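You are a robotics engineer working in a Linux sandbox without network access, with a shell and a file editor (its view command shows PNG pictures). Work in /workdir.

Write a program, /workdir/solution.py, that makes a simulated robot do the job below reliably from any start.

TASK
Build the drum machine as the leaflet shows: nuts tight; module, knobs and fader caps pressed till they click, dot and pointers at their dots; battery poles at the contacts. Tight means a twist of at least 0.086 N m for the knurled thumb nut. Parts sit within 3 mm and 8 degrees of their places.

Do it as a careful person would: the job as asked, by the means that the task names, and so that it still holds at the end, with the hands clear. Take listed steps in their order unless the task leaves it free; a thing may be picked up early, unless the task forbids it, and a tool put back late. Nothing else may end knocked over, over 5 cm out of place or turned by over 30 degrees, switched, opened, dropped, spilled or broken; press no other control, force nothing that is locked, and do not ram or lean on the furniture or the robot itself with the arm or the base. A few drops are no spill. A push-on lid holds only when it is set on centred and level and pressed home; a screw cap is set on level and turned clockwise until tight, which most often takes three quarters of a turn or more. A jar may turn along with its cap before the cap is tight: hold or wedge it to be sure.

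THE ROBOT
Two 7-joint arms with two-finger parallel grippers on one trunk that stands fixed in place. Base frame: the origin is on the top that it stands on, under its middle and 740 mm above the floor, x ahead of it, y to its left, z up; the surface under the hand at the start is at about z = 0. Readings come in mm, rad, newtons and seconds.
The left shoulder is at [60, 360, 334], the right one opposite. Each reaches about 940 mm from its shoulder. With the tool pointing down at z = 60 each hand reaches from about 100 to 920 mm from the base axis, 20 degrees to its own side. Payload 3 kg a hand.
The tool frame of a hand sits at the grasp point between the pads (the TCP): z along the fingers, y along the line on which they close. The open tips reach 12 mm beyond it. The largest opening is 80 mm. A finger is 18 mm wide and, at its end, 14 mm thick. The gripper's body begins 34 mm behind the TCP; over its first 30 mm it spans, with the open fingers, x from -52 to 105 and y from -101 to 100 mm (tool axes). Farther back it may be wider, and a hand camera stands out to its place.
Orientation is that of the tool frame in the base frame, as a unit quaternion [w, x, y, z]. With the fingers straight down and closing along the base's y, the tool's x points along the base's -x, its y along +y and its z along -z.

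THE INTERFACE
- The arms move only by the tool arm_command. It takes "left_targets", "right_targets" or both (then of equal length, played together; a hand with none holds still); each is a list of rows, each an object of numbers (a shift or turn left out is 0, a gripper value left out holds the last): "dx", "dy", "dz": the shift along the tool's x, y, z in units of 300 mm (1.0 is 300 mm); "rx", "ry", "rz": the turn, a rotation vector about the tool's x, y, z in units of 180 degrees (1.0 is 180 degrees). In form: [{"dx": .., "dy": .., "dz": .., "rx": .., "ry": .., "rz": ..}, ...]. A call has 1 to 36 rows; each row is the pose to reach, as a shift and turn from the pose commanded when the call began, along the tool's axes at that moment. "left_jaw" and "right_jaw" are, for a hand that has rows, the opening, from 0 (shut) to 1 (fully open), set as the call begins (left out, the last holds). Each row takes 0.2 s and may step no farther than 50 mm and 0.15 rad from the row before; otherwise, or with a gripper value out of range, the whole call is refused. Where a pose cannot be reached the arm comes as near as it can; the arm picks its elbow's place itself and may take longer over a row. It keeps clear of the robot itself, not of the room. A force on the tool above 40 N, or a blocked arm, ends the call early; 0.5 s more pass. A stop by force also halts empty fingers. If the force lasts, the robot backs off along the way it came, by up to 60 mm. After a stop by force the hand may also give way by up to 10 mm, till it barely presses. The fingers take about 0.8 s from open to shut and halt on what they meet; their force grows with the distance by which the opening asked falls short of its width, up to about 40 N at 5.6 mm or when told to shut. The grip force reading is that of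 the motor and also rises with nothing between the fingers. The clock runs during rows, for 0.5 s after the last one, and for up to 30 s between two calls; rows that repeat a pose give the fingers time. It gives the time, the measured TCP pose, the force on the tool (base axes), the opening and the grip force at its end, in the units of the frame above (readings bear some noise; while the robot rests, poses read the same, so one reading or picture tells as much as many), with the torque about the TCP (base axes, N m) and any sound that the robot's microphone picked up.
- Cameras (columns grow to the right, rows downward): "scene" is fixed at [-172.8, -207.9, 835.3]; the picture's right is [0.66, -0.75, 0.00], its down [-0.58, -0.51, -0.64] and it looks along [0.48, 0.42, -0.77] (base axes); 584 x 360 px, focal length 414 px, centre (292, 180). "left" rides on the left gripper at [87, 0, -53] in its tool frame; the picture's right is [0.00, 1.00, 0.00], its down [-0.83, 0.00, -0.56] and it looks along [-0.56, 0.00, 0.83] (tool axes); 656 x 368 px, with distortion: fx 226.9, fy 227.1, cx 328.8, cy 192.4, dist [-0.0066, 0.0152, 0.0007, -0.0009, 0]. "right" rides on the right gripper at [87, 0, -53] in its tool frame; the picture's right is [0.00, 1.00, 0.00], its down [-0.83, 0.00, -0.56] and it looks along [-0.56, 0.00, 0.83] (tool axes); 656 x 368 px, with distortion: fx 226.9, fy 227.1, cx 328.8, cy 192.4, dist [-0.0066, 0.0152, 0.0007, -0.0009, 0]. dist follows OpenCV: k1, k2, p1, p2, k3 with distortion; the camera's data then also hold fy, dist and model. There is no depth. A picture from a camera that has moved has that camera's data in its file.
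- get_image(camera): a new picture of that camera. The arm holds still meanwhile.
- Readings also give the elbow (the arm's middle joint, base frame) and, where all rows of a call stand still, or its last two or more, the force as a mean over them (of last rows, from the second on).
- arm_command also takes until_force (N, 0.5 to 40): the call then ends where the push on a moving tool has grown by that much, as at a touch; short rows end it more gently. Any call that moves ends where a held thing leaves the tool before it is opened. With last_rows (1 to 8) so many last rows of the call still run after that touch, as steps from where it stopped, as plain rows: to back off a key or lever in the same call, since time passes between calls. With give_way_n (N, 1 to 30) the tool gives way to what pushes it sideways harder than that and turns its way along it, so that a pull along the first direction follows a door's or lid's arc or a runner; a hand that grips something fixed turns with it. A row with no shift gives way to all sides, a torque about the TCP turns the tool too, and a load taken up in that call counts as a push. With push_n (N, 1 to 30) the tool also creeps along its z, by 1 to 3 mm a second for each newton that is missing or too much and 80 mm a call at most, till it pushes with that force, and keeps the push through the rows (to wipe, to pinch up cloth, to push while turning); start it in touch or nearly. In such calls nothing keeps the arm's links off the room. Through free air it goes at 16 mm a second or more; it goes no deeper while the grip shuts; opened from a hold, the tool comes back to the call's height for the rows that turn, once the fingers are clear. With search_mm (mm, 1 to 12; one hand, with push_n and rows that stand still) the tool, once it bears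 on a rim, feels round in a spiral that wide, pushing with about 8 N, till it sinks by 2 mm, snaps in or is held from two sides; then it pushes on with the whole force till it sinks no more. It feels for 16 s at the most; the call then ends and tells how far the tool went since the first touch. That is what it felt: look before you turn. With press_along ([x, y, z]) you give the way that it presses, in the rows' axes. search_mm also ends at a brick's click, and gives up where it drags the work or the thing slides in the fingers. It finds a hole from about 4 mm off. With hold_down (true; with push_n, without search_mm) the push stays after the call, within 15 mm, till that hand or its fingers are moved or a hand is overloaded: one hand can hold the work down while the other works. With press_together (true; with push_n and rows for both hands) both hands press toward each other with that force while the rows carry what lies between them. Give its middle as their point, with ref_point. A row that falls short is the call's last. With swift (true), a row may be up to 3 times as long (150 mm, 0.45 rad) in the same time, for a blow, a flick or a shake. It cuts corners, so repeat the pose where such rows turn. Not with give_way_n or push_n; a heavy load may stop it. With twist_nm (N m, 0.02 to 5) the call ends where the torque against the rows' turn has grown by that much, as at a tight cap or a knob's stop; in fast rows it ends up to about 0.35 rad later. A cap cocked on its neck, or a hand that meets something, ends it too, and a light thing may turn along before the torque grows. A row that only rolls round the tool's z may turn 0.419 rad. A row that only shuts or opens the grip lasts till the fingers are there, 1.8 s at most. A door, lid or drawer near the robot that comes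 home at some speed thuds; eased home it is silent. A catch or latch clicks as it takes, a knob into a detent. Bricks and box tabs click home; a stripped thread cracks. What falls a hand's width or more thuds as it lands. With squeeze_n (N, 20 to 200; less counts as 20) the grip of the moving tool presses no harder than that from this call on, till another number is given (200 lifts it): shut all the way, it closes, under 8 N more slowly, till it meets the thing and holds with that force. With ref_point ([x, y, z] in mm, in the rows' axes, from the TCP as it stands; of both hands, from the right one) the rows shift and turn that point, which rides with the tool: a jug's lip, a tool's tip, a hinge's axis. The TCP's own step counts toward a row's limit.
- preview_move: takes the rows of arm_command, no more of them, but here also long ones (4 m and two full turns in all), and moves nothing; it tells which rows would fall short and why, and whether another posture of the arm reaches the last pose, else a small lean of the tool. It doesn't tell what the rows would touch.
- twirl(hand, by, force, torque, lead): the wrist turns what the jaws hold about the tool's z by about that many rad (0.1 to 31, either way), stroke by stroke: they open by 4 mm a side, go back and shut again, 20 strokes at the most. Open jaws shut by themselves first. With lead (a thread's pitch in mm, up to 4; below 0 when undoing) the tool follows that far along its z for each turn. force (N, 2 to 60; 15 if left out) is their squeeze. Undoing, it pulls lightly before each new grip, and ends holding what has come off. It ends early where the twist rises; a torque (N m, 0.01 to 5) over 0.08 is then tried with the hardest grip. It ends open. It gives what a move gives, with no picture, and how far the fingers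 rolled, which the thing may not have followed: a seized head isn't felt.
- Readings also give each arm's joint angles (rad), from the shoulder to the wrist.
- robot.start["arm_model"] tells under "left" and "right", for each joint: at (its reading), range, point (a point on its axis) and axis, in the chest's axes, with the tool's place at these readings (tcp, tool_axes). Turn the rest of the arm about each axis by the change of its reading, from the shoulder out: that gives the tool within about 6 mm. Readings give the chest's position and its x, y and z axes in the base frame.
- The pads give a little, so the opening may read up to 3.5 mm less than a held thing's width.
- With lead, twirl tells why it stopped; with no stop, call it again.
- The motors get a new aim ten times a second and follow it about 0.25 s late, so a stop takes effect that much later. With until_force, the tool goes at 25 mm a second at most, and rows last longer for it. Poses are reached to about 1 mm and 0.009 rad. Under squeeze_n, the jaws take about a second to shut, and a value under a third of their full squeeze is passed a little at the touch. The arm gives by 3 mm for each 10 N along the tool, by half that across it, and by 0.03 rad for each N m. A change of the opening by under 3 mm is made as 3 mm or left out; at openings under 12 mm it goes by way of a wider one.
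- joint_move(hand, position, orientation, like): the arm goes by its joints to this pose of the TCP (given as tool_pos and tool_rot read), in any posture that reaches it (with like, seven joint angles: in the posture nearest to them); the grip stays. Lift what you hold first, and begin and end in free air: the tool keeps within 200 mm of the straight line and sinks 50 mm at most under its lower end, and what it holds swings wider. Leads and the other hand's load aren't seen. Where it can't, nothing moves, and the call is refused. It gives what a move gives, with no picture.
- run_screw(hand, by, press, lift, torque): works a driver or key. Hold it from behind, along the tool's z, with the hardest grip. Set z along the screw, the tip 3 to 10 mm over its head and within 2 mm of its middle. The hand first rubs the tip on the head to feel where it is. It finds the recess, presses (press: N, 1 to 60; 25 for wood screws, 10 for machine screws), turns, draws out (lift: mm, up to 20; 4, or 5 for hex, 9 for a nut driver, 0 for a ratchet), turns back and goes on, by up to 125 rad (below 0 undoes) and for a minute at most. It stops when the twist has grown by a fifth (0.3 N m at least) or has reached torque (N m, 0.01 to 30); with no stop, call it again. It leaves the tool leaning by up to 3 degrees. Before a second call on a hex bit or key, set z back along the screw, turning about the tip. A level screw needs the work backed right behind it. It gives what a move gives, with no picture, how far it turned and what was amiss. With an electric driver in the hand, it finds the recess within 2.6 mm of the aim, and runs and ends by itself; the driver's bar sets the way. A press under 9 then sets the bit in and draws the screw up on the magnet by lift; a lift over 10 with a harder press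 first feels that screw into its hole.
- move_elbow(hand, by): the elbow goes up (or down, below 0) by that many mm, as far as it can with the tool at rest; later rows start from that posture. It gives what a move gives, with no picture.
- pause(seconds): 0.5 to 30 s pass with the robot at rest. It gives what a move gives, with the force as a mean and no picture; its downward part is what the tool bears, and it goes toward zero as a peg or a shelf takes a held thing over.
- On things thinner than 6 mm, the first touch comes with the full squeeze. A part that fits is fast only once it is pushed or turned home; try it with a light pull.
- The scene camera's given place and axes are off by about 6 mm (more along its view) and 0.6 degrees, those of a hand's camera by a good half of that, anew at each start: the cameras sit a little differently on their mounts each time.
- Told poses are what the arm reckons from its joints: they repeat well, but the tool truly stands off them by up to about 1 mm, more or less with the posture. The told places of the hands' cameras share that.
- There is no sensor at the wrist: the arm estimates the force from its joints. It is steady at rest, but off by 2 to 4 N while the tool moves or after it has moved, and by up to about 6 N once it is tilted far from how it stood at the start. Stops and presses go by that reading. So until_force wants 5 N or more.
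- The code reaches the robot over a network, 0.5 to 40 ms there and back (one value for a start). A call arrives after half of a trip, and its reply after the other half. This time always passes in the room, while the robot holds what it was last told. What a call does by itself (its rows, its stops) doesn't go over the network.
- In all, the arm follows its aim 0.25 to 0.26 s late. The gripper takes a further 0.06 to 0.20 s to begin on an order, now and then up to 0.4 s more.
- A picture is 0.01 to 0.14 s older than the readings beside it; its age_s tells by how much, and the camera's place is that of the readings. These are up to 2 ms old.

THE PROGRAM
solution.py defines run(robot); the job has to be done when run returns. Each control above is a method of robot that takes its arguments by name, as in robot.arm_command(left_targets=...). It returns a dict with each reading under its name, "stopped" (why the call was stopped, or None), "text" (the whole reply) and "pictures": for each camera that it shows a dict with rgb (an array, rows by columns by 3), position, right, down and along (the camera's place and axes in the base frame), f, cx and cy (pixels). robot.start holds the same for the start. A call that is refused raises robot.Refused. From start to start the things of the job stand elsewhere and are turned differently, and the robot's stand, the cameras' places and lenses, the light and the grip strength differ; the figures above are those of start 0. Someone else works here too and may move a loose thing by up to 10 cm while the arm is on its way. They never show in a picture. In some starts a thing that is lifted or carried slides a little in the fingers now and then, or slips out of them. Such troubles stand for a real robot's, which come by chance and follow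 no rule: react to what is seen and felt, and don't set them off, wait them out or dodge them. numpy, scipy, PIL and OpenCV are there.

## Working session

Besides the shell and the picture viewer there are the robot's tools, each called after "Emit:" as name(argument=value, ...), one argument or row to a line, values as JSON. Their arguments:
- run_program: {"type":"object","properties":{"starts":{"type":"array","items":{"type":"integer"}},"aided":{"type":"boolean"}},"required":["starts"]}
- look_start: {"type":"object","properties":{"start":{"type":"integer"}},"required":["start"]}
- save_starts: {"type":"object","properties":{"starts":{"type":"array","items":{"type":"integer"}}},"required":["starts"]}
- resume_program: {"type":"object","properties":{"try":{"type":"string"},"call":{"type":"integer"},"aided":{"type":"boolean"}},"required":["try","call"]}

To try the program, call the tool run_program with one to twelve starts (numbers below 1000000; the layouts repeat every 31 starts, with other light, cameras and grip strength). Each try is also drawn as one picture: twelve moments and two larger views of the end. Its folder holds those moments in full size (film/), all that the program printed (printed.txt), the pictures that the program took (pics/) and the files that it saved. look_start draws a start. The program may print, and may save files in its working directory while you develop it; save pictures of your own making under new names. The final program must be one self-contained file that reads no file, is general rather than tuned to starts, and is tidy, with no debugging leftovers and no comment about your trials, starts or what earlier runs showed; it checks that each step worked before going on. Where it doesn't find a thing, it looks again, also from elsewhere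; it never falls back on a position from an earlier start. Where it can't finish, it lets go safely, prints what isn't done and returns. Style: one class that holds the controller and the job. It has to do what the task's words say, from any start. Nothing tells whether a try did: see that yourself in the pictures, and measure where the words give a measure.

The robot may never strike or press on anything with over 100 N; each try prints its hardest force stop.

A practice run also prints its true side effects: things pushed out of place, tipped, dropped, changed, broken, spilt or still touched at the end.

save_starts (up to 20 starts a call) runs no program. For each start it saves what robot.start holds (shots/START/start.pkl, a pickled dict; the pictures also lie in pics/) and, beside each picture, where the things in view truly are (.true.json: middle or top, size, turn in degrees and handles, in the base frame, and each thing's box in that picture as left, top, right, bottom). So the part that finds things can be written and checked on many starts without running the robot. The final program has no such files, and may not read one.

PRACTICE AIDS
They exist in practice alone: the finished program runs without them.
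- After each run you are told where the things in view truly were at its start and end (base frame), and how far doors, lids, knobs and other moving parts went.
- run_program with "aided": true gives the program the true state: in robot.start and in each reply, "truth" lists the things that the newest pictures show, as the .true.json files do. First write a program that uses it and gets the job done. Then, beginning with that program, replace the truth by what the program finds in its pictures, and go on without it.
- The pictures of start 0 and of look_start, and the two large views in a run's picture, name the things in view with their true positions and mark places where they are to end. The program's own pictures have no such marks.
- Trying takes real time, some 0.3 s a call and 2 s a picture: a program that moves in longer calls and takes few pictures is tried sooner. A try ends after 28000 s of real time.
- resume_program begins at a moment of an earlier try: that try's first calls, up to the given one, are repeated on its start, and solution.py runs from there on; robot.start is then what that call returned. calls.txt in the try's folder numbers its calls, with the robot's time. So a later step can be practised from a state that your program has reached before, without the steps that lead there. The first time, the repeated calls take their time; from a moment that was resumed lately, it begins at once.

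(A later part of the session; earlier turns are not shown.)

```bash
cd /workdir && cat src/60_watch.py src/65_handle.py
```

```text
    # ------------------------------------------------------------------ keeping track

    def _of_sort(self, sort, things):
        return [thing for thing in things if self._sort(thing) == sort]

    def _missing(self, sort):
        """How many parts of a sort are not accounted for."""
        known = [part for part in self.loose if not part.doubts] + [held.thing for held in self.held.values() if held]
        return STOCK.get(sort, 1) - len(self._of_sort(sort, known + self.done))

    def _update(self, view):
        """Brings the small parts' places up to date with a picture: someone may have moved one."""
        def pixel(part):
            return self._project(view, part.pose[:3, 3] + [0, 0, 8])

        def plain(part):
            steep = np.linalg.norm(view.centre - part.pose[:3, 3]) < 2 * view.centre[2]
            return part.kind != "plate" and not part.astray and steep and not self._lookup(view.fingers, pixel(part), True)

        seen = list(filter(plain, self._parts_in([view])))
        for part in list(filter(plain, self.loose)):
            same = [other for other in self._of_sort(self._sort(part), seen) if self._apart(other, part) < 16]
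            if same and self._apart(same[0], part) > 6:
                part.pose, part.measured = self._alike(part.kind, same[0].pose, part.pose), False
            elif not same and self._lookup(view.table, pixel(part), False):
                self._forget(part)
        for part in seen:
            sort = self._sort(part)
            wanted = len(self._of_sort(sort, self.done)) < STOCK[sort] and self._missing(sort) >= 0
            new = all(self._distance(other, part.pose[:3, 3]) > 6 for other in self.loose)
            if wanted and new and part.score > 0.6 and self._mapped(part) < 40:
                self.loose.append(part)
                self._unmap([part])

    def _forget(self, part):
        self.loose = [other for other in self.loose if other is not part]

    def _alike(self, kind, pose, like):
        """Of the poses that are all one for a kind of part, the one turned most like another."""
        turn = SYMMETRY[kind] or 1e-3
        return pose @ self._pose(yaw=turn * np.round((self._yaw(like) - self._yaw(pose)) / turn))

    def _locate(self, view, kind, pose, ways, turn=0):
        """Fits a part to a picture: shifted along some ways by some steps, and turned within a range.

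        The plate is large enough to be fitted in all six freedoms. The battery's band is as dark as
        a shadow, so it is told by its colour.
        """
        shots = self._part_shots(view, kind)
        if kind == "plate":
            return self._fit(shots, pose, np.eye(6), (9, 6, 3, 2), stiffness=0.5)
        hints = []
        if kind == "battery":
            unbanded = self._coloured(self._tint(view), "orange") | view.table
            band = self._along(self._ring(*MARKS[kind].shape)[::-1], 0.7)
            hints = [(view, cv2.blur(unbanded.astype(np.float32), (3, 3)), lambda pose: band, view.fingers)]
        turn *= kind != "nut"
        pose = self._hunt(shots + hints, pose, ways, np.arange(-turn / 2, turn / 2 + 1, 4))
        freedoms = [(*way, 0, 0, 0) for way, _ in ways] + [(0, 0, 0, *30 * pose[:3, 2])] * bool(turn)
        fit = self._fit(shots, pose, freedoms, (2, 1.5), stiffness=0.3)
        if hints:
            fit.share = min(fit.share + 0.15, 1 - self._covers(view, unbanded, fit.pose, *MARKS[kind].shape))
        elif kind in MARKS:
            fine = self._fit(shots[1:], fit.pose, freedoms, (1.5, 1.5), stiffness=3.0)
            fit.pose, fit.share = fine.pose, min(fit.share + 0.2, fine.share)
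        if kind == "knob" and fit.share > SURE:
            fit.pose = self._pointed(view, fit.pose)
        return fit

    def _pointed(self, view, pose):
        """A knob's pose, turned to the middle line of its pointer where that is well within its top."""
        x, y = np.mgrid[-2.6:2.7:0.2, 2.0:6.6:0.25]
        points = np.dstack([x, y, np.full_like(x, MARKS["knob"].shape[4])])
        line = pose
        for _ in range(3):
            shades = self._sample(view.light, self._project(view, self._apply(line, points)))[..., 0]
            weights = np.maximum(shades - shades.mean(0), 1e-9)
            middles = np.r_[self._apply(np.linalg.inv(line), pose[:3, 3])[0], (weights * x).sum(0) / weights.sum(0)]
            slope, shift = np.polyfit(np.r_[0, y[0]], middles, 1, w=np.r_[2, np.ones(len(y[0]))])
            line = line @ self._pose(shift, yaw=-np.degrees(slope))
        return pose @ self._pose(yaw=self._yaw(np.linalg.inv(pose) @ line))

    def _covers(self, view, mask, pose, length, width, x, y, z):
        """The share of a level face of a part that a mask covers."""
        points = self._along(self._ring(0.65 * length, 0.65 * width, x, y, z), 1.0)[:, :3]
        return self._lookup(mask, self._project(view, self._apply(pose, points)), False).mean()

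    def _measure(self, view, part):
        """Finds just how a part stands on the table, and tells whether it does so the right way up."""
        ways = [(way, np.arange(-13, 14)) for way in np.eye(3)[:2]]
        plate = part.kind == "plate"
        fit = self._locate(view, part.kind, part.pose if plate else self._standing(part), ways, HANDLING[part.kind].turn)
        part.astray = fit.share < (SURE if plate else UPRIGHT)
        if not part.astray:
            part.pose, part.measured, part.doubts = fit.pose, True, 0
        elif plate:
            self._forget(part)
        return not part.astray

    def _on_seat(self, view, step):
        """The pose of a step's part if a picture shows it on its seat or a little above it, else None."""
        ways = [(np.eye(3)[2], np.arange(-2, 7, 0.5)), (view.tool[:3, 1], np.arange(-2, 2.5, 0.5))]
        fit = self._locate(view, step.kind, self._seat(step), ways, 360 if step.kind == "knob" else 24)
        length, width, _, top, x, y, _ = SOLIDS[step.kind][0]
        coloured = self._covers(view, self._coloured(self._tint(view), step.colour), fit.pose, length, width, x, y, top)
        return fit.pose if fit.share > SURE and (step.kind == "plate" or coloured > 0.45) else None

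    def _track_case(self, view, hide=()):
        """Finds just how the case stands, for the hand that took a picture over it; tells whether it is there.

        A little height and tilt are let in as well: they take up the arm's own errors in this posture.
        """
        shots = self._case_shots(view, hide)
        level = self._pose(*self.case.pose[:2, 3], 0.0, self._yaw(self.case.pose))
        fit = self._fit(shots, level, ON_TABLE, (7, 4, 2, 2))
        if fit.share < SURE:
            self._find_case(view.camera)
            return False
        self.case.pose = self._fit(shots[:1], fit.pose, np.diag([1, 1, 0.75, 0.2, 0.2, 1]), (2, 2), stiffness=2.0).pose
        return True

    def _find_case(self, hand):
        """Looks for the case from high above, near its last place."""
        x, y = self.case.pose[:2, 3]
        for dx, dy in ((0, 0), (80, -80), (80, 80)):
            view = self._look(hand, x + dx, y + dy)
            case = view and self._find_large("case", [view])
            if case:
                self.case.pose = case.pose
                return
        raise self.Trouble("the case is not to be seen")

    def _search(self, sort, first=()):
        """Looks for a missing part of some sort: from some spots first, then all over the table."""
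        hands = sorted(HANDS, key=self.parked.__contains__)
        examined = []
        for hand, *spot in [*first, *((hand, *spot) for hand in hands for spot in SURVEY_SPOTS[hand])]:
            with suppress(self.Trouble):
                self._take_over(hand, np.array(spot))
                view = self._look(hand, *spot)
                if view:
                    self._seek(view, sort, examined)
            if self._missing(sort) <= 0:
                return

    def _seek(self, view, sort, examined):
        """Adds the parts of a sort that a picture shows; those that are in doubt are examined, once."""
        if sort[0] == "plate":
            self.loose += filter(None, [self._find_plate(view) or self._find_large("plate", [view])])
            return
        self._update(view)
        for part in self._suspects(view, sort):
            if self._missing(sort) > 0 and all(self._apart(part, other) > 25 for other in examined):
                examined.append(part)
                if self._examine(part):
                    self.loose.append(part)

    # ------------------------------------------------------------------ handling

    def _close_by(self, hand, pose):
        """Whether a hand is about straight over a pose."""
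        change = self._between(self.aim[hand], self._raised(pose, self.aim[hand][2, 3] - pose[2, 3]))
        return np.linalg.norm(change[:3]) < 20 and np.linalg.norm(change[3:]) < 12

    def _hover(self, pick):
        """Brings a hand over a part and measures it; tells whether it can be taken as planned."""
        part = pick.part
        view = self._view_from(pick)
        self._update(view)
        if not any(part is other for other in self.loose):
            return False
        if not self._measure(view, part):
            self.barred.append(pick)
            return False
        return bool(self._close_by(pick.hand, part.pose @ pick.grip)
                    and self._pick(pick.hand, part, pick.grip, pick.opening, slack=SLACK))

    def _grasp(self, pick):
        """Shuts a hand on the part under it, and finds how that sits in the fingers."""
        hand, part = pick.hand, pick.part
        grip = part.pose @ pick.grip
        sight = part.pose[:3, 3] - self._apply(self.aim[hand], CAMERA)
        self._line(hand, self._raised(grip, self.aim[hand][2, 3] - grip[2, 3] - 8), grip,
                   opening=pick.opening, until_force=12)
        part.measured = False
        self._expect_at(hand, grip)
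        width = self._jaws(hand, 0, squeeze_n=200)
        if not 7 < width < pick.opening - 2.5:
            raise self.Trouble(f"the fingers did not shut on the {part.kind}")
        part.astray |= part.kind == "pad" and width > self._span("pad", pick.grip) + 1.5
        if not part.astray:
            part.pose = self._centred(self._snap(hand), part.kind, part.pose, sight)
        self._forget(part)
        self.held[hand] = SimpleNamespace(thing=part, pose=np.linalg.inv(self._tool(hand)) @ part.pose, width=width, tries=0)

    def _centred(self, view, kind, pose, sight):
        """The pose of a part that the fingers have shut on, given the line of sight on which it was seen before."""
        across = view.tool[:3, 1]
        middle = self._apply(pose, (*HANDLE, 0) if kind == "plate" else (0, 0, 0))
        pose = self._shifted(pose, *(across * (across @ (view.tool[:3, 3] - middle))))
        ways = [(sight / np.linalg.norm(sight), np.arange(-2.5, 3, 0.5)), (across, (-0.5, 0, 0.5))]
        fit = self._locate(view, kind, pose, ways, 64 * (kind == "knob"))
        return fit.pose if fit.share > SURE else pose

    def _pick_up(self, pick):
        hand = pick.hand
        with self._trying(hand, pick.pose):
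            self._grasp(pick)
        self._line(hand, self._raised(self.aim[hand], pick.pose[2, 3] - self.aim[hand][2, 3]), rest=0)

    def _check_hold(self, view):
        """Follows a part that has slid down or turned in the fingers."""
        held = self.held[view.camera]
        kind = held.thing.kind
        ways = [(np.eye(3)[2], np.arange(-9, 2.5, 0.5)), (view.tool[:3, 1], (-0.5, 0, 0.5))]
        fits = [self._locate(view, kind, view.tool @ self._pose(pitch=swing) @ held.pose, ways, 120 * (kind == "knob"))
                for swing in (range(-30, 31, 10) if kind == "plate" else [0])]
        fit = max(fits, key=lambda fit: fit.matched)
        if fit.share > SURE:
            held.pose = np.linalg.inv(view.tool) @ fit.pose

    def _let_go(self, hand, free):
        """Opens the fingers by so much and draws them straight up."""
        self.held[hand] = None
        self._jaws(hand, self.state[hand + "_width"] + free)
        self._draw_up(hand)

    def _draw_up(self, hand):
        self.aim[hand] = self._tool(hand)
        height = CARRY_HEIGHT + 22 - self.aim[hand][2, 3]
        if height > 5:
            self._line(hand, self._raised(self.aim[hand], max(height, 30)), rest=2)
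            self.aim[hand] = self._tool(hand)

    def _set_down(self, hand, spots):
        """Sets what a hand holds on the table, in the handiest of some poses."""
        held = self.held[hand]
        poses = [spot @ np.linalg.inv(held.pose) for spot in spots]
        goals = [(self._dip(hand, pose, 0.0, held.width + 10, (), self._joints(hand), SLACK), pose) for pose in poses]
        for goal, pose in sorted((pair for pair in goals if pair[0]), key=lambda pair: pair[0].cost):
            self._update(self._view_from(goal))
            if self._dip(hand, pose, 0.0, held.width + 10, (), slack=SLACK):
                self._line(hand, self._raised(pose, 20), until_force=12, rest=0)
                self._expect_at(hand, self._raised(pose, 20))
                self._line(hand, self._raised(pose, -1), step=2.5, until_force=8)
                held.thing.pose = self._tool(hand) @ held.pose
                held.thing.pose = self._standing(held.thing)
                self.loose.append(held.thing)
                return self._let_go(hand, 8.0)
        raise self.Trouble(f"there is no room to set the {held.thing.kind} down")

    def _put_aside(self, hand, lean=0.0):
        """Sets what a hand holds down at a free place: upright, or if it has fallen, with the tool at some lean."""
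        held = self.held[hand]
        spots = []
        for yaw in range(0, 360, 45):
            pose = self._down(0, 0, 0, yaw, lean) if held.thing.astray else self._pose(yaw=yaw) @ np.linalg.inv(held.pose)
            lying = pose @ held.pose
            lowest = min(self._apply(lying, self._corners(*SOLIDS[held.thing.kind]))[:, 2].min(),
                         self._apply(pose, self._finger_points(held.width / 2))[:, 2].min() - 2.5,
                         (self._apply(pose, HAND_SPHERES[:, :3])[:, 2] - HAND_SPHERES[:, 3]).min() - 5)
            spots += [self._shifted(lying, *(spot[:2, 3] - lying[:2, 3]), -lowest * held.thing.astray)
                      for spot in self._spots(held.thing, self._yaw(lying), [hand])]
        self._set_down(hand, spots)

    def _in_case(self, hand):
        """The pose of what a hand holds, in the case's frame."""
        return np.linalg.inv(self.case.pose) @ self._tool(hand) @ self.held[hand].pose

    def _insert(self, hand, step, grip):
        """Lowers the part in a hand onto its seat, feeling for the way in if it bears on a rim."""
        def sunk():
            return self.clicked and way.push or self._in_case(hand)[2, 3] < rest + 1.8

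        way = HANDLING[step.kind]
        rest = way.rest + 3.0 * self._crowded(step, grip)
        pose = self._seat(step) @ grip
        over = self._shifted(pose, z=way.entry + 4 - step.seat[2])
        with self._trying(hand, self.aim[hand]):
            self._line(hand, self._shifted(pose, z=self.aim[hand][2, 3] - pose[2, 3] - 2), over, until_force=12)
            self._expect_at(hand, over)
        if step.kind != "pad":
            self._align(hand, over)
        self.clicked, self.run = False, 0.0
        self._line(hand, self._shifted(self.aim[hand], z=rest - 0.7 - way.entry - 4), step=2.5, until_force=9)
        if not sunk() and step.kind not in ("pad", "plate"):
            self._play(hand, [self.aim[hand]] * 3, push_n=8, search_mm=3)
        if not sunk():
            raise self.Trouble(f"the {step.kind} does not go into its seat")

    def _point(self, hand):
        """Turns the knob in a hand on its shaft till it points at its dot."""
        for allowed in (1.2, 1.5, 2.5, 4.0):
            self._check_hold(self._snap(hand))
            askew = self._yaw(self._in_case(hand))
            if abs(askew) < allowed:
                return
            knob = self.aim[hand] @ self.held[hand].pose
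            self._line(hand, knob @ self._pose(yaw=-askew) @ np.linalg.inv(self.held[hand].pose), rest=2)
        raise self.Trouble("the knob does not turn to its dot")

    def _press(self, hand, step):
        """Presses the part in a hand till it clicks."""
        for more in (0, 3, 6):
            if not self.clicked:
                self._play(hand, [self.aim[hand]] * 10, push_n=HANDLING[step.kind].push + more)
        if not self.clicked:
            self._misgive(f"the {step.kind} does not click")

    def _roll(self, hand, place, yaw, turn, opening=None, wait=0, **options):
        """Rolls a hand at a place by a turn that ends at a yaw, after some rows' wait for the jaws."""
        count = int(abs(turn) / 23.5) + 1
        rows = [self._down(*place, yaw + turn * (row / count - 1)) for row in range(1, count + 1)]
        self._play(hand, [self.aim[hand]] * wait + rows, opening, **options)
        self._expect_at(hand, rows[-1])

    def _screw(self, hand, step):
        """Runs the nut in a hand down its stud in strokes of the wrist, and tightens it."""
        back, on = self._stroke(hand, self._joints(hand))
        if back + on < 45:
            raise self.Trouble("the wrist has no room to turn the nut")
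        end = self._yaw(self.aim[hand]) - on
        nut = self._tool(hand) @ self.held[hand].pose
        axis = (*nut[:2, 3], self._seat(step)[2, 3] + HANDLING["nut"].tips + TIP + 2)
        opening = SOLIDS["nut"][0][0] + HANDLING["nut"].free
        self.held[hand] = None
        self._jaws(hand, opening)
        self._line(hand, self._down(*axis, end + on), rest=0)
        turn = on
        while self.run < FREE_RUN:
            self._roll(hand, axis, end, -turn, 0, 2, squeeze_n=20)
            if self.state[hand + "_width"] < 10:
                raise self.Trouble("the nut is not on its stud")
            self.run += turn
            turn = np.clip(FREE_RUN - self.run, 30, back + on) if self.run < FREE_RUN else min(back + on, 150)
            self._roll(hand, axis, end + turn, turn, opening, 1)
        for _ in range(int(1500 / turn)):
            self._call("twirl", hand=hand, by=np.radians(turn), torque=NUT_TORQUE, lead=PITCH)
            self.aim[hand] = self._tool(hand)
            if "torque asked" in self.state["text"]:
                return
            self._line(hand, self._down(*axis, end + turn), opening=opening, rest=0)
        raise self.Trouble("the nut does not get tight")
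```

```bash
cd /workdir && cat src/68_stray.py src/70_job.py src/99_run.py; cat dev/xlib.py dev/full.py; cat build.sh lg.sh dg.sh sm.sh
```

```text
    # ------------------------------------------------------------------ parts that have fallen

    def _middle(self, part):
        """The middle of a part, or of the plate's handle."""
        _, _, foot, top, x, y, _ = SOLIDS[part.kind][part.kind == "plate"]
        return self._apply(part.pose, (x, y, (foot + top) / 2))

    def _standing(self, part):
        """The pose that a part would have if it stood upright on the table where it is."""
        pose = self._pose(*self._middle(part)[:2], 0.0, np.degrees(np.arctan2(*part.pose[1::-1, 0])))
        return pose @ self._pose(*np.negative(SOLIDS[part.kind][part.kind == "plate"][4:6]))

    def _fitted(self):
        """The parts on the case that the plate does not cover."""
        covered = ("module", "battery") * any(step.kind == "plate" for step in self.done)
        return [self._thing(*self._sort(step), self._seat(step)) for step in self.done if step.kind not in covered]

    def _unexplained(self, view, colour, part=None):
        """The patches of a colour that no known thing, other than a given part, accounts for."""
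        known = [hull for other in self.loose + self._fitted() if other.colour == colour and other is not part
                 for hull in self._hulls(other.kind, other.pose)]
        return self._blobs(self._tint(view), colour, ~self._paint(view, known, grow=2), filled=0.25)

    def _suspects(self, view, sort):
        """Where a view may show a part of some sort, on the table or on the case; the likeliest first."""
        case = self._paint(view, self._hulls("case", self.case.pose, BULK))
        matches = [self._match(view, blob, sort[0], 30.0 * self._lookup(case, blob.middle, False))
                   for blob in self._unexplained(view, sort[1])]
        parts = [self._thing(*sort, pose, cover) for cover, pose in matches if cover > 0.3]
        return sorted((part for part in parts if self._mapped(part) < 60), key=lambda part: -part.score)[:3]

    def _find_plate(self, view):
        """The loose plate, however it lies, from its pale patch in a picture; or None."""
        fits = []
        for blob, level in product(self._blobs(self._tint(view), "cream"), (3.0, 30.0, 50.0)):
            outline = np.float32([self._backproject(view, pixel, level)[:2] for pixel in blob.hull])
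            middle, sides, yaw = cv2.minAreaRect(outline)
            if 150 < min(sides) and max(sides) < 260:
                fits += [self._fit(self._part_shots(view, "plate"), self._pose(*middle, level - 3, yaw + turn), np.eye(6),
                                   (9, 6, 4, 3, 2, 2), stiffness=0.1) for turn in range(0, 360, 90)]
        best = max(fits, key=lambda fit: fit.matched, default=None)
        return self._thing("plate", "cream", best.pose, best.share) if best and best.share > 0.6 else None

    def _examine(self, part):
        """Fits a part that may lie anyhow to its outline from three sides; tells whether it is there."""
        middle = self._middle(part)
        ways = self._ring(2, 0)[:, :2].T
        outlines = []
        for view in self._circle(HANDS, self._pose(*middle[:2]), 3):
            blobs = [blob for blob in self._unexplained(view, part.colour, part)
                     if np.linalg.norm(self._backproject(view, blob.middle, middle[2]) - middle) < 30]
            if blobs:
                largest = max(blobs, key=lambda blob: blob.area)
                pieces = [blob.hull for blob in blobs if blob is largest or part.kind == "module"]
                outlines.append((view, (np.vstack(pieces) @ ways).max(0) + 1.0))
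        if len(outlines) < 2:
            return False
        inside = self._apply(np.linalg.inv(part.pose), middle)
        corners = self._corners(*SOLIDS[part.kind]) - inside
        firm = 0.1 if self._aloft(part) else 1.0

        def misses(twist, start):
            """Marks and shadows only cut into an outline, and on the table a part lies on a face."""
            points = self._apply(self._twisted(start, twist), corners)
            beyond = np.concatenate([(self._project(view, points) @ ways).max(0) - reach for view, reach in outlines])
            lift = points[:, 2].min() - np.clip(points[:, 2].min(), 0, SOLIDS[part.kind][0][2] if firm == 1 else 60)
            return np.r_[np.where(beyond > 0, np.log1p(np.abs(beyond)), beyond), np.tile([*firm * twist[3:5] / 4, lift], 3)]

        turns = np.array([[0, 0, 0], [180, 0, 0], [90, 0, 0], [0, 90, 0]])
        starts = [self._pose(*middle, yaw) @ self._twisted(np.eye(4), np.r_[0, 0, 0, turn])
                  for turn in turns for yaw in range(0, 360, 45)]
        fit, start = min(((least_squares(misses, np.zeros(6), loss="soft_l1", args=(start,), max_nfev=30), start)
                          for start in starts), key=lambda pair: pair[0].cost)
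        if np.abs(fit.fun).mean() > 1.3:
            return False
        part.pose = self._twisted(start, fit.x) @ self._pose(*-inside)
        part.astray, part.doubts = True, 0
        if not self._aloft(part):
            self._confirm([view for view, _ in outlines], part)
        return True

    def _confirm(self, views, part):
        """Takes a part to stand upright if most of some pictures show that."""
        copies = [self._thing(*self._sort(part), part.pose) for _ in views]
        upright = [copy for view, copy in zip(views, copies) if self._measure(view, copy)]
        part.astray = 2 * len(upright) < len(views)
        if not part.astray:
            part.pose, part.measured, part.doubts = upright[0].pose, True, 0

    def _look_closer(self, parts):
        """Maps what stands round some parts that no hand can get at."""
        self._relent()
        for part in parts:
            part.doubts += 1
        for part in parts:
            views = self._circle(HANDS, self._pose(*self._middle(part)[:2]), 4)
            self._carve(views)
            if part.kind != "plate" and not part.astray:
                self._confirm(views, part)

    def _aloft(self, part):
        """Whether a part lies on the case, or on something else that is not the table."""
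        points = self._outline("plate", part.pose) if part.kind == "plate" else self._middle(part)[None]
        return bool(self._distance(self.case, points * [1, 1, 0] + [0, 0, 20]).min() < 0 or points[:, 2].min() > 27)

    def _under(self, part):
        """What a hand that takes a part has to come close to."""
        return [part, self.case] if self._aloft(part) else [part]

    def _tipping(self, part, pinch):
        """The tool's lean at which a fallen part is best set down from a pinch, and what that costs.

        A part on its head is to come on its side, any other on its foot or head. It is tipped on the
        way that it went before, and never stood on its end.
        """
        length, width = SOLIDS[part.kind][0][:2]
        upright = abs(part.pose[2, 2])
        on_head = upright > 0.9 and not self._aloft(part)
        onward = (part.pose @ pinch.grip)[:3, 1] @ part.axis * (not 0.35 < upright < 0.9)
        costs = {}
        for end in LEANS[1:]:
            rises = np.abs(self._down(0, 0, 0, 0, end) @ np.linalg.inv(pinch.grip))[2]
            costs[end] = (14 * (rises[2] if on_head else 1 - rises[2] ** 2) + 8 * rises[0] * (0 < width < length)
                          - 6 * onward * np.clip((end - pinch.lean) / 60, -1, 1) + abs(end) / 40)
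        return min(costs.items(), key=lambda pair: pair[1])

    def _right(self, part):
        """Takes a fallen part off the case, or tips it over on to its next side."""
        if part.kind != "plate" and not self._examine(part):
            part.astray, part.doubts = False, part.doubts + 1
            if self._aloft(part):
                self._forget(part)
            return
        if not (part.astray or self._aloft(part)):
            return
        pinches = self._pinches(part)
        for pinch in pinches:
            pinch.end, cost = self._tipping(part, pinch)
            pinch.cost += cost
        pick = self._cheapest(self._reachable(part, pinches, 6))
        if not pick:
            self._look_closer([part])
            raise self.Trouble(f"neither hand can get hold of the fallen {part.kind}")
        if part.astray:
            self._view_from(pick)
        elif not self._hover(pick):
            return
        self._pick_up(pick)
        turn = pick.pinch.end - pick.pinch.lean
        axis = [0, np.sign(turn), 0] if abs(turn) > 40 else part.axis @ self.aim[pick.hand][:3, :3]
        self._put_aside(pick.hand, pick.pinch.end)
        part.axis = self.aim[pick.hand][:3, :3] @ axis

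    # ------------------------------------------------------------------ the job

    def _fetch(self, step):
        """Takes up a part for a step, in a grip that can bring it to its seat; gives the hand."""
        sort = self._sort(step)
        for _ in range(16):
            if all(part.doubts for part in self._of_sort(sort, self.loose)):
                self._search(sort)
            parts = self._of_sort(sort, self.loose)
            if not parts:
                raise self.Trouble(f"no {step.colour} {step.kind} is to be seen")
            parts = [part for part in parts if part.doubts == min(other.doubts for other in parts)]
            strays = [part for part in parts if part.astray or self._aloft(part)]
            if strays:
                self._right(strays[0])
                continue
            seatings = {hand: self._seatings(hand, step) for hand in HANDS}
            if not any(seatings.values()):
                self._relent()
                raise self.Trouble(f"neither hand reaches the {step.kind}'s seat")
            plan = self._plan(parts, step, seatings)
            if not plan or plan.cost > FLIP:
                plan = self._cheapest([plan, self._relay_plan(parts, step, seatings)])
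            if not plan:
                self._look_closer(parts)
                raise self.Trouble(f"neither hand can bring the {step.kind} to its seat")
            hand = plan.pick.hand
            if step.kind == "plate" and plan.spot is None and self.gauged != hand:
                if self._gauge(plan.seating, step):
                    self._review(hand)
                    self.gauged = hand
            elif self._hover(plan.pick):
                self._pick_up(plan.pick)
                if plan.spot is None:
                    return hand
                self._set_down(hand, [plan.spot])
        raise self.Trouble(f"the {step.kind} is not where it is seen")

    def _gauge(self, seating, step):
        """Measures the case with an empty hand from over a seat; gives the picture if the hand is still over it."""
        view = self._view_from(seating)
        return self._track_case(view) and self._close_by(seating.hand, self._seat(step) @ seating.grip) and view

    def _review(self, hand):
        """After a fall, makes sure that the parts which lie loose in the case are still in their seats."""
        steps = [step for step in self.done if self.shaken and not HANDLING[step.kind].push]
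        for view in self._circle([hand], self.case.pose, 3) if steps else []:
            steps = [step for step in steps if not self._sits(view, step)]
        self.shaken = False
        self.done = [step for step in self.done if step not in steps]
        if steps:
            raise self.Trouble(f"the {steps[0].kind} has been knocked out of its seat")

    def _deliver(self, hand, step):
        """Brings the part in a hand over its seat; gives the tool's pose on the part as it is to sit.

        The plate hides the case from the camera, so for it the case has to be gauged beforehand.
        """
        held = self.held[hand]
        held.tries += 1
        for _ in range(4):
            ready = held.tries <= 2 and (self.gauged == hand if step.kind == "plate" else not held.thing.astray)
            seating = ready and self._cheapest(self._seatings(hand, step))
            if not seating:
                self._put_aside(hand)
                raise self.Trouble(f"the {step.kind} has to be taken anew")
            turn = seating.grip @ held.pose
            view = self._view_from(seating)
            self._check_hold(view)
            grip = turn @ np.linalg.inv(held.pose)
            if step.kind == "plate" or self._track_case(view, self._hulls(step.kind, view.tool @ held.pose)):
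                if self._close_by(hand, self._seat(step) @ grip):
                    return grip
        raise self.Trouble(f"the {step.kind} does not come over its seat")

    def _regrip(self, step):
        """Takes hold again of a part that was left on its seat; gives the hand."""
        seating = self._cheapest(seating for hand in HANDS for seating in self._seatings(hand, step))
        view = seating and self._gauge(seating, step)
        if not view:
            self._relent()
            raise self.Trouble(f"no hand comes over the {step.kind}")
        pose = self._on_seat(view, step)
        if pose is None:
            self.placed = None
            raise self.Trouble(f"the {step.kind} has left its seat")
        vars(seating).update(part=self._thing(*self._sort(step), pose),
                             opening=self._span(step.kind, seating.grip) + HANDLING[step.kind].free)
        self._grasp(seating)
        return seating.hand

    def _relent(self):
        """Lets the hands come closer to things, and in the end try again what has failed."""
        self.leeway = min(self.leeway + 2, 6)
        self.berth -= 4
        if self.berth < ROBOT_GAP - 8:
            self.berth, self.barred = ROBOT_GAP, []

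    def _misgive(self, reason):
        """Has a part's last work done again; if that changes nothing, says so and leaves it be."""
        self.misgivings += 1
        if self.misgivings <= 2:
            raise self.Trouble(reason)
        print(f"Not sure: {reason}.")

    def _sits(self, view, step):
        pose = self._on_seat(view, step)
        miss = np.full(6, np.inf) if pose is None else self._between(self._seat(step), pose)
        return np.linalg.norm(miss[:3]) < 4 and abs(miss[5]) < 8

    def _verify(self, hand, step):
        """Checks in a picture that a step's part sits as it should."""
        view = self._snap(hand)
        if not ((step.kind == "plate" or self._track_case(view)) and self._sits(view, step)):
            self._misgive(f"the {step.kind} does not sit right")

    def _arrange(self):
        """Puts those pads first that a hand can hardly set in without a finger on the next seat in the row."""
        def rank(step):
            costs = [seating.cost for hand in HANDS if step.kind == "pad" for seating in self._seatings(hand, step)
                     if abs(seating.grip[0, 1]) < 0.5]
            return list(HANDLING).index(step.kind), -max(min(costs, default=np.inf), FLIP / 2)

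        self.steps.sort(key=rank)

    def _undone(self):
        return [step for step in self.steps if step not in self.done]

    def _attempt(self):
        """Does what is left of the next step."""
        step = self._undone()[0]
< truncated lines 286-295 >
...iver(hand, step))
            self.placed = step
        if step.kind == "knob" and not self.clicked:
            self._point(hand)
        if way.push:
            self._press(hand, step)
        if step.kind == "nut":
            self._screw(hand, step)
        self._let_go(hand, way.free)
        self._verify(hand, step)
        self.done.append(step)

    def _recover(self):
        """Gets the hands up and free after some trouble, and looks for what has slipped out of them."""
        self.gauged = None
        for hand in HANDS:
            if self._tool(hand)[2, 3] < CARRY_HEIGHT and (self.placed or not self.held[hand]):
                self.aim[hand] = self._tool(hand)
                self._let_go(hand, 5.0)
            self._draw_up(hand)
        lost, self.lost = self.lost, None
        if lost and not self.placed:
            self._search(self._sort(lost.thing), [(lost.hand, *self._tool(lost.hand)[:2, 3], 300.0)])

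    def _complete(self, action):
        """Tries something till it works, and recovers in between."""
        for attempt in range(ATTEMPTS):
            try:
                if attempt:
                    self._recover()
                return action()
            except self.Trouble:
                if attempt == ATTEMPTS - 1:
                    raise

    def _withdraw(self):
        """Sets down what is still held and takes the hands up and away."""
        for hand in HANDS:
            if self.held[hand] and self.placed:
                self._let_go(hand, 5.0)
            self._draw_up(hand)
            if self.held[hand]:
                self._put_aside(hand)
            if self.case:
                self._park(hand, self.case.pose[:3, 3])

    def build(self):
        """Does the whole job, or as much of it as it can."""
        try:
            self._complete(self._survey)
            self._arrange()
            while self._undone():
                self._complete(self._attempt)
                self.barred, self.leeway, self.berth = [], 0.0, ROBOT_GAP
                self.placed, self.misgivings = None, 0
        except self.Trouble as trouble:
            print(f"Stopped: {trouble}.")
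            print("Not done:", ", ".join(f"{step.colour} {step.kind}" for step in self._undone()))
        try:
            self._withdraw()
        except self.Trouble as trouble:
            print(f"The hands could not be taken away: {trouble}.")

def run(robot):
    DrumMachineBuilder(robot).build()


PL = np.eye(6)[[0, 1, 5]]
XY = np.eye(6)[[0, 1]]


class X(Dev):
    def go(self, hand, pose):
        qs = self._solve(hand, pose)
        cost = self._strain(hand, qs) + 0.05 * np.abs(qs - self._joints(hand)).sum(1)
        return self._swing(hand, pose, qs[cost.argmin()])

    def true(self, name, k=0):
        t = [t for t in self.truth if name in t['name']][k]
        return self._pose(t['centre'][0], t['centre'][1], 0, t['yaw'])

    def logtruth(self, *names):
        for t in self.truth or []:
            if any(n in t['name'] for n in names):
                self.log('    TRUTH', t['name'], t['centre'], t['yaw'], t['tilt'], t['foot_top_z'])

    def pic(self, hand, tag):
        self.tag = tag
        return self._snap(hand)

    def calib(self, hand, case, yaws):
        E = self._board_edges(); shots = []
        for yaw, z in yaws:
            self.go(hand, self._down(case[0, 3], case[1, 3], z, yaw))
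            v = self.pic(hand, 'calib'); shots.append((v, v.rgb[..., 0].copy(), lambda p: E, self._finger_mask(v)))
        f = self._fit(shots, case, PL, [8, 6, 4, 3, 2, 2], np.zeros(6))
        self.mount[hand], self.case = f.mount, f.pose
        self.log('CAL', hand, self.show(f.pose), f.mount.tolist(), f.share)

    def fitpart(self, v, kind, pose, free=PL, reaches=(5, 3, 2)):
        g = self._fit([self._part_shot(v, kind)], pose, free, reaches)
        self.log('FIT', kind, self.show(g.pose), g.matched, round(g.share, 2))
        return g.pose

    def fitcase(self, v, hide=()):
        g = self._fit(self._case_shots(v, hide), self.case, PL, [4, 2, 2])
        self.log('FIT case', self.show(g.pose), g.matched, round(g.share, 2))
        return g.pose

    def known5(self):
        self.mount['left'] = np.array([2.3, 0.55, -3.6, -0.12, -0.08, 0.06]); self.mount['right'] = np.array([-2.06, 0.26, -2.13, 0.26, 0.27, -0.21]); self.case = self._pose(311.0, 30.2, 0, -90.15)

    def grab(self, h, kind, p, width, tip, gyaw=0, free=PL, squeeze=None):
        p0 = p
        self.go(h, p @ self._down(0, 0, 120, gyaw))
        self._line(h, p @ self._down(0, 0, 55, gyaw), opening=min(80, width + 20))
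        p = self.fitpart(self.pic(h, kind + ' hover'), kind, p, free)
        self._line(h, p @ self._down(0, 0, TIP + tip, gyaw))
        self.pic(h, kind + ' before grip')
        self._jaws(h, 0, **({'squeeze_n': squeeze} if squeeze else {}))
        v = self.pic(h, kind + ' gripped')
        held = np.linalg.inv(self._tool(h)) @ p; held[1, 3] = 0
        self._line(h, self._shifted(self.aim[h], z=80))
        if self.state[h + '_width'] < 2: raise self.Trouble('lost')
        self.pic(h, kind + ' lifted')
        return held

    def bring(self, h, kind, held, tgt, z):
        r = self.go(h, self._shifted(tgt @ np.linalg.inv(held), z=60))
        if r['stopped']: raise self.Trouble('lost')
        self._line(h, self._shifted(tgt @ np.linalg.inv(held), z=z + 10))
        self.pic(h, kind + ' over seat')
        self._line(h, self._shifted(tgt @ np.linalg.inv(held), z=z))
        self.log('  err', self._between(tgt, self._tool(h) @ held))

    def steps(self, h, held, tgt, n, dz=2, fmax=12):
        for k in range(n):
            r = self._line(h, self._shifted(self.aim[h], z=-dz), rest=2)
            self.log('  err', self._between(tgt, self._tool(h) @ held))
            if r['stopped'] or r[h + '_force'][2] > fmax: break

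    def fetch(self, h, kind, name, p, width, tip, tgt, z, gyaw=0, free=PL, sym=360, **k):
        for _ in range(3):
            try:
                held = self.grab(h, kind, p, width, tip, gyaw, free, **k)
                self.bring(h, kind, held, tgt, z)
                return held
            except self.Trouble:
                self._line(h, self._shifted(self.aim[h], z=60), opening=80)
                self.pic(h, 'lost')
                ts = [t for t in self.truth if name in t['name']]
                t = min(ts, key=lambda t: np.hypot(*(np.array(t['centre'][:2]) - self._tool(h)[:2, 3])))
                self.log('LOST', t)
                y0 = self._yaw(p)
                p = self._pose(*t['centre'][:2], 0, y0 if sym == 0 else y0 + (t['yaw'] - y0 + sym / 2) % sym - sym / 2)

    def preview(self, h, pose):
        tw = self._between(self.aim[h], pose).reshape(2, 3) @ self.aim[h][:3, :3] / [[300.], [180.]]
        t = time.time()
        r = self.robot.preview_move(**{h + '_targets': [dict(zip(("dx", "dy", "dz", "rx", "ry", "rz"), tw.ravel().tolist()))]})
        self.log('PREVIEW', h, self.show(pose), r['text'][-230:].split('(row 1:')[-1], round(time.time() - t, 1))


class E(X):
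    MAXTROUBLE = 24

    def _fit(self, shots, pose, freedoms, reaches, mount=None, **k):
        f = super()._fit(shots, pose, freedoms, reaches, mount, **k)
        if mount is not None: self.log('CAL', len(shots), self.show(f.pose), f.mount, f.matched, round(f.share, 2))
        elif not self.quiet: self.log('    fit', len(shots), len(freedoms), self.show(f.pose), 'd', self._between(pose, f.pose), f.matched, round(f.share, 2))
        return f
    quiet = False
    troubles = 0

    def _find_large(self, kind, views):
        self.quiet = True
        try: r = super()._find_large(kind, views)
        finally: self.quiet = False
        self.log('FOUND', kind, r and (self.show(r.pose), r.score))
        return r

    def _survey(self):
        self.tag = 'survey'
        super()._survey()
        self.logtruth('case')
        pickle.dump(dict(mount=self.mount, case=self.case, loose=self.loose, solid=self.solid, distances=self.distances.astype(np.float16), wall=self.wall, table_tint=self.table_tint), open('world.pkl', 'wb'))
        self.log('LOOSE', len(self.loose), [(p.kind, p.colour, round(float(p.score), 1)) for p in self.loose if p.score < 1.5 or p.colour == 'black'])

    def _snap(self, camera):
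        v = super()._snap(camera)
        k = self.pics[-1]; k.case = self.case and self.case.pose.copy(); k.done = len(self.done); k.placed = bool(self.placed)
        k.held = self.held.get(camera) and (self.held[camera].thing.kind, self.held[camera].pose.copy())
        k.loose = [(p.kind, p.colour, p.pose.copy()) for p in self.loose]
        return v

    def guard(self, name, f, *a):
        try:
            return f(*a)
        except self.Trouble as e:
            self.log('TROUBLE', name, e, '@', [l.name for l in traceback.extract_tb(e.__traceback__)][2:]); self.troubles += 1
            if self.troubles > self.MAXTROUBLE: raise RuntimeError('too many troubles')
            raise

    def _attempt(self):
        step = self._undone()[0]
        self.log(f'STEP {len(self.done)} {step.kind} {step.colour} t{self.state["clock"]:.0f} real {time.time() - self.t0:.0f} call {self.ncall}')
        self.guard('attempt', super()._attempt)

    def _recover(self):
        self.tag = 'recover'
        if self.lost:
            self.log('SLIP', self.lost.thing.kind, 'from', self.lost.thing.pose[:2, 3], 'at', self._tool(self.lost.hand)[:3, 3])
            kind = self.lost.thing.kind
            self.guard('recover', super()._recover); self.logtruth(kind)
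        else:
            self.guard('recover', super()._recover)

    def _update(self, view):
        before = [(p, p.pose.copy()) for p in self.loose]
        super()._update(view)
        for p, pose in before:
            if not any(p is o for o in self.loose): self.log('GONE', p.kind, p.colour, pose[:2, 3])
            elif np.abs(pose - p.pose).max() > 6: self.log('MOVED', p.kind, p.colour, pose[:2, 3], p.pose[:2, 3])
        for p in self.loose:
            if not any(p is o for o, _ in before): self.log('NEW', p.kind, p.colour, p.pose[:2, 3], round(p.score, 2))

    def _hover(self, pick):
        self.tag = 'hover ' + pick.part.kind
        self.log('  HOVER', pick.hand, self.show(pick.part.pose), 'grip', self.show(pick.grip), 'w', round(pick.opening), 'cost', round(pick.cost, 1))
        return super()._hover(pick)

    def _regrip(self, step):
        self.tag = 'regrip ' + step.kind; self.log('REGRIP')
        return super()._regrip(step)

    def _search(self, sort, first=()):
        self.tag = 'search'; self.log('SEARCH', sort, first)
        return super()._search(sort, first)

    def _examine(self, part):
        self.tag = 'examine ' + part.kind
        t = time.process_time(); r = super()._examine(part)
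        self.log('EXAMINED', r, part.kind, self._middle(part), 'up', part.pose[2, :3], 'astray', part.astray, 'cpu', round(time.process_time() - t, 1))
        self.near(part)
        return r

    def near(self, part):
        for t in self.truth or []:
            if part.kind in t['name'] and np.hypot(*(self._middle(part)[:2] - t['centre'][:2])) < 40:
                self.log('    TRUTH', t['name'], t['centre'], t['yaw'], t['tilt'], t['foot_top_z'])

    def _pick_up(self, pick):
        if pick.part.astray: self.log('  STRAYPICK', pick.hand, self.show(pick.part.pose @ pick.grip), pick.pinch.lean, pick.pinch.end, round(pick.opening, 1), round(pick.cost, 1))
        return super()._pick_up(pick)

    def _point(self, hand):
        self.tag = 'point knob'
        super()._point(hand); self.log('  POINTED', self.show(self._in_case(hand)))

    def _check_hold(self, view):
        before = self.held[view.camera].pose
        super()._check_hold(view)
        self.log('  HOLD', self.held[view.camera].thing.kind, self._between(view.tool @ before, view.tool @ self.held[view.camera].pose))

    def _on_seat(self, view, step):
        p = super()._on_seat(view, step)
        self.log('  ONSEAT', step.kind, None if p is None else self._between(self._seat(step), p))
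        return p

    def _grasp(self, pick):
        self.tag = 'grasp ' + pick.part.kind
        super()._grasp(pick)
        self.log('  HELD', self.show(np.linalg.inv(self.held[pick.hand].pose)))

    def _deliver(self, hand, step):
        self.tag = 'seat ' + step.kind
        return super()._deliver(hand, step)

    def _set_down(self, hand, spots):
        self.tag = 'setdown'; self.log('RELAY', hand, self.held[hand].thing.kind)
        return super()._set_down(hand, spots)

    def _align(self, hand, pose):
        super()._align(hand, pose); self.log('  ALIGNED', self._between(self._tool(hand), pose))

    def _insert(self, hand, step, grip):
        try: super()._insert(hand, step, grip)
        finally:
            if self.held[hand]: self.log('  INSERTED', step.kind, 'foot-rest', round(self._in_case(hand)[2, 3] - HANDLING[step.kind].rest, 1), 'off', self._between(self._seat(step) @ grip, self._tool(hand)))

    def _verify(self, hand, step):
        self.tag = 'verify ' + step.kind
        try: super()._verify(hand, step)
        finally:
            seat = self._seat(step)[:2, 3]
            for t in self.truth or []:
                if 'case' in t['name'] or np.hypot(*(seat - t['centre'][:2])) < 15 and step.kind in t['name']:
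                    self.log('    TRUTH', t['name'], t['centre'], t['yaw'], t['tilt'], t['foot_top_z'])


JOB = E
#!/bin/bash
# ./build.sh            -> final solution.py ; ./build.sh dev/x.py -> practice build with logging
cd /workdir
if [ -z "$1" ]; then cat src/[0-9]*.py > solution.py; else cat src/[0-9]*.py dev/base.py "$@" > solution.py; fi
cat src/[0-9]*.py > tmp/core.py
python3 -m py_compile solution.py && wc -l solution.py
#!/bin/bash
# ./lg.sh RUN START : a run's log without joints/torques
d=$(ls -d /workdir/runs/$1_start${2:-*} | tail -1); echo $d
sed -E "s/ q\[[^]]*\]//; s/ T\[[^]]*\]//; s/'(left|right)_targets': /n/; s/'(left|right)_jaw'/jaw/; s/arm_c //; s/ r[0-9]+\.[0-9]//; s/; the commanded pose is now the measured one//g; s/'until_force'/uf/; s/ t0\.[0-4]//; s/ +/ /g; s/stopped: [^|]*//; s/\[ /[/g; s/the force on the tool changed by as much as was asked[^|]*/TOUCH /; s/ \(the readings are from after the stop\)//; s/ *stops so far: [^|]*//" $d/log.txt
#!/bin/bash
# ./dg.sh RUN START : digest of a run
./lg.sh $1 $2 | awk 'f||/^STEP/{f=1;print}' | grep -v '^ #\|^ fit\|RELAY\|ALIGNED\|HOLD\|HELD\|MOVED\|HOVER\|TRUTH drum m\|^SEARCH' | sed -E 's/@.*//; s/cpu [0-9.]+$//; s/ astray//; s/real [0-9]+ call/c/' | cut -c1-${W:-130}
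#!/bin/bash
# ./sm.sh RUN START.. : what went unusually in a run
r=$1; shift
for s in "$@"; do echo "== $s"; ./lg.sh $r $s | awk '/^STEP/{st=$2" "$3; if(st==last) next; last=st; n++; tm=$5} /TROUBLE|SLIP|RELAY|GONE|NEW|MOVED|REFUSED|Error|FOUND.*None|VERIFY.*BAD|out of reach|thud|crack|SEARCH/{print "["st"] "$0} /real time/{print "last step", st, tm, $0}' | cut -c1-${W:-170}; done
```

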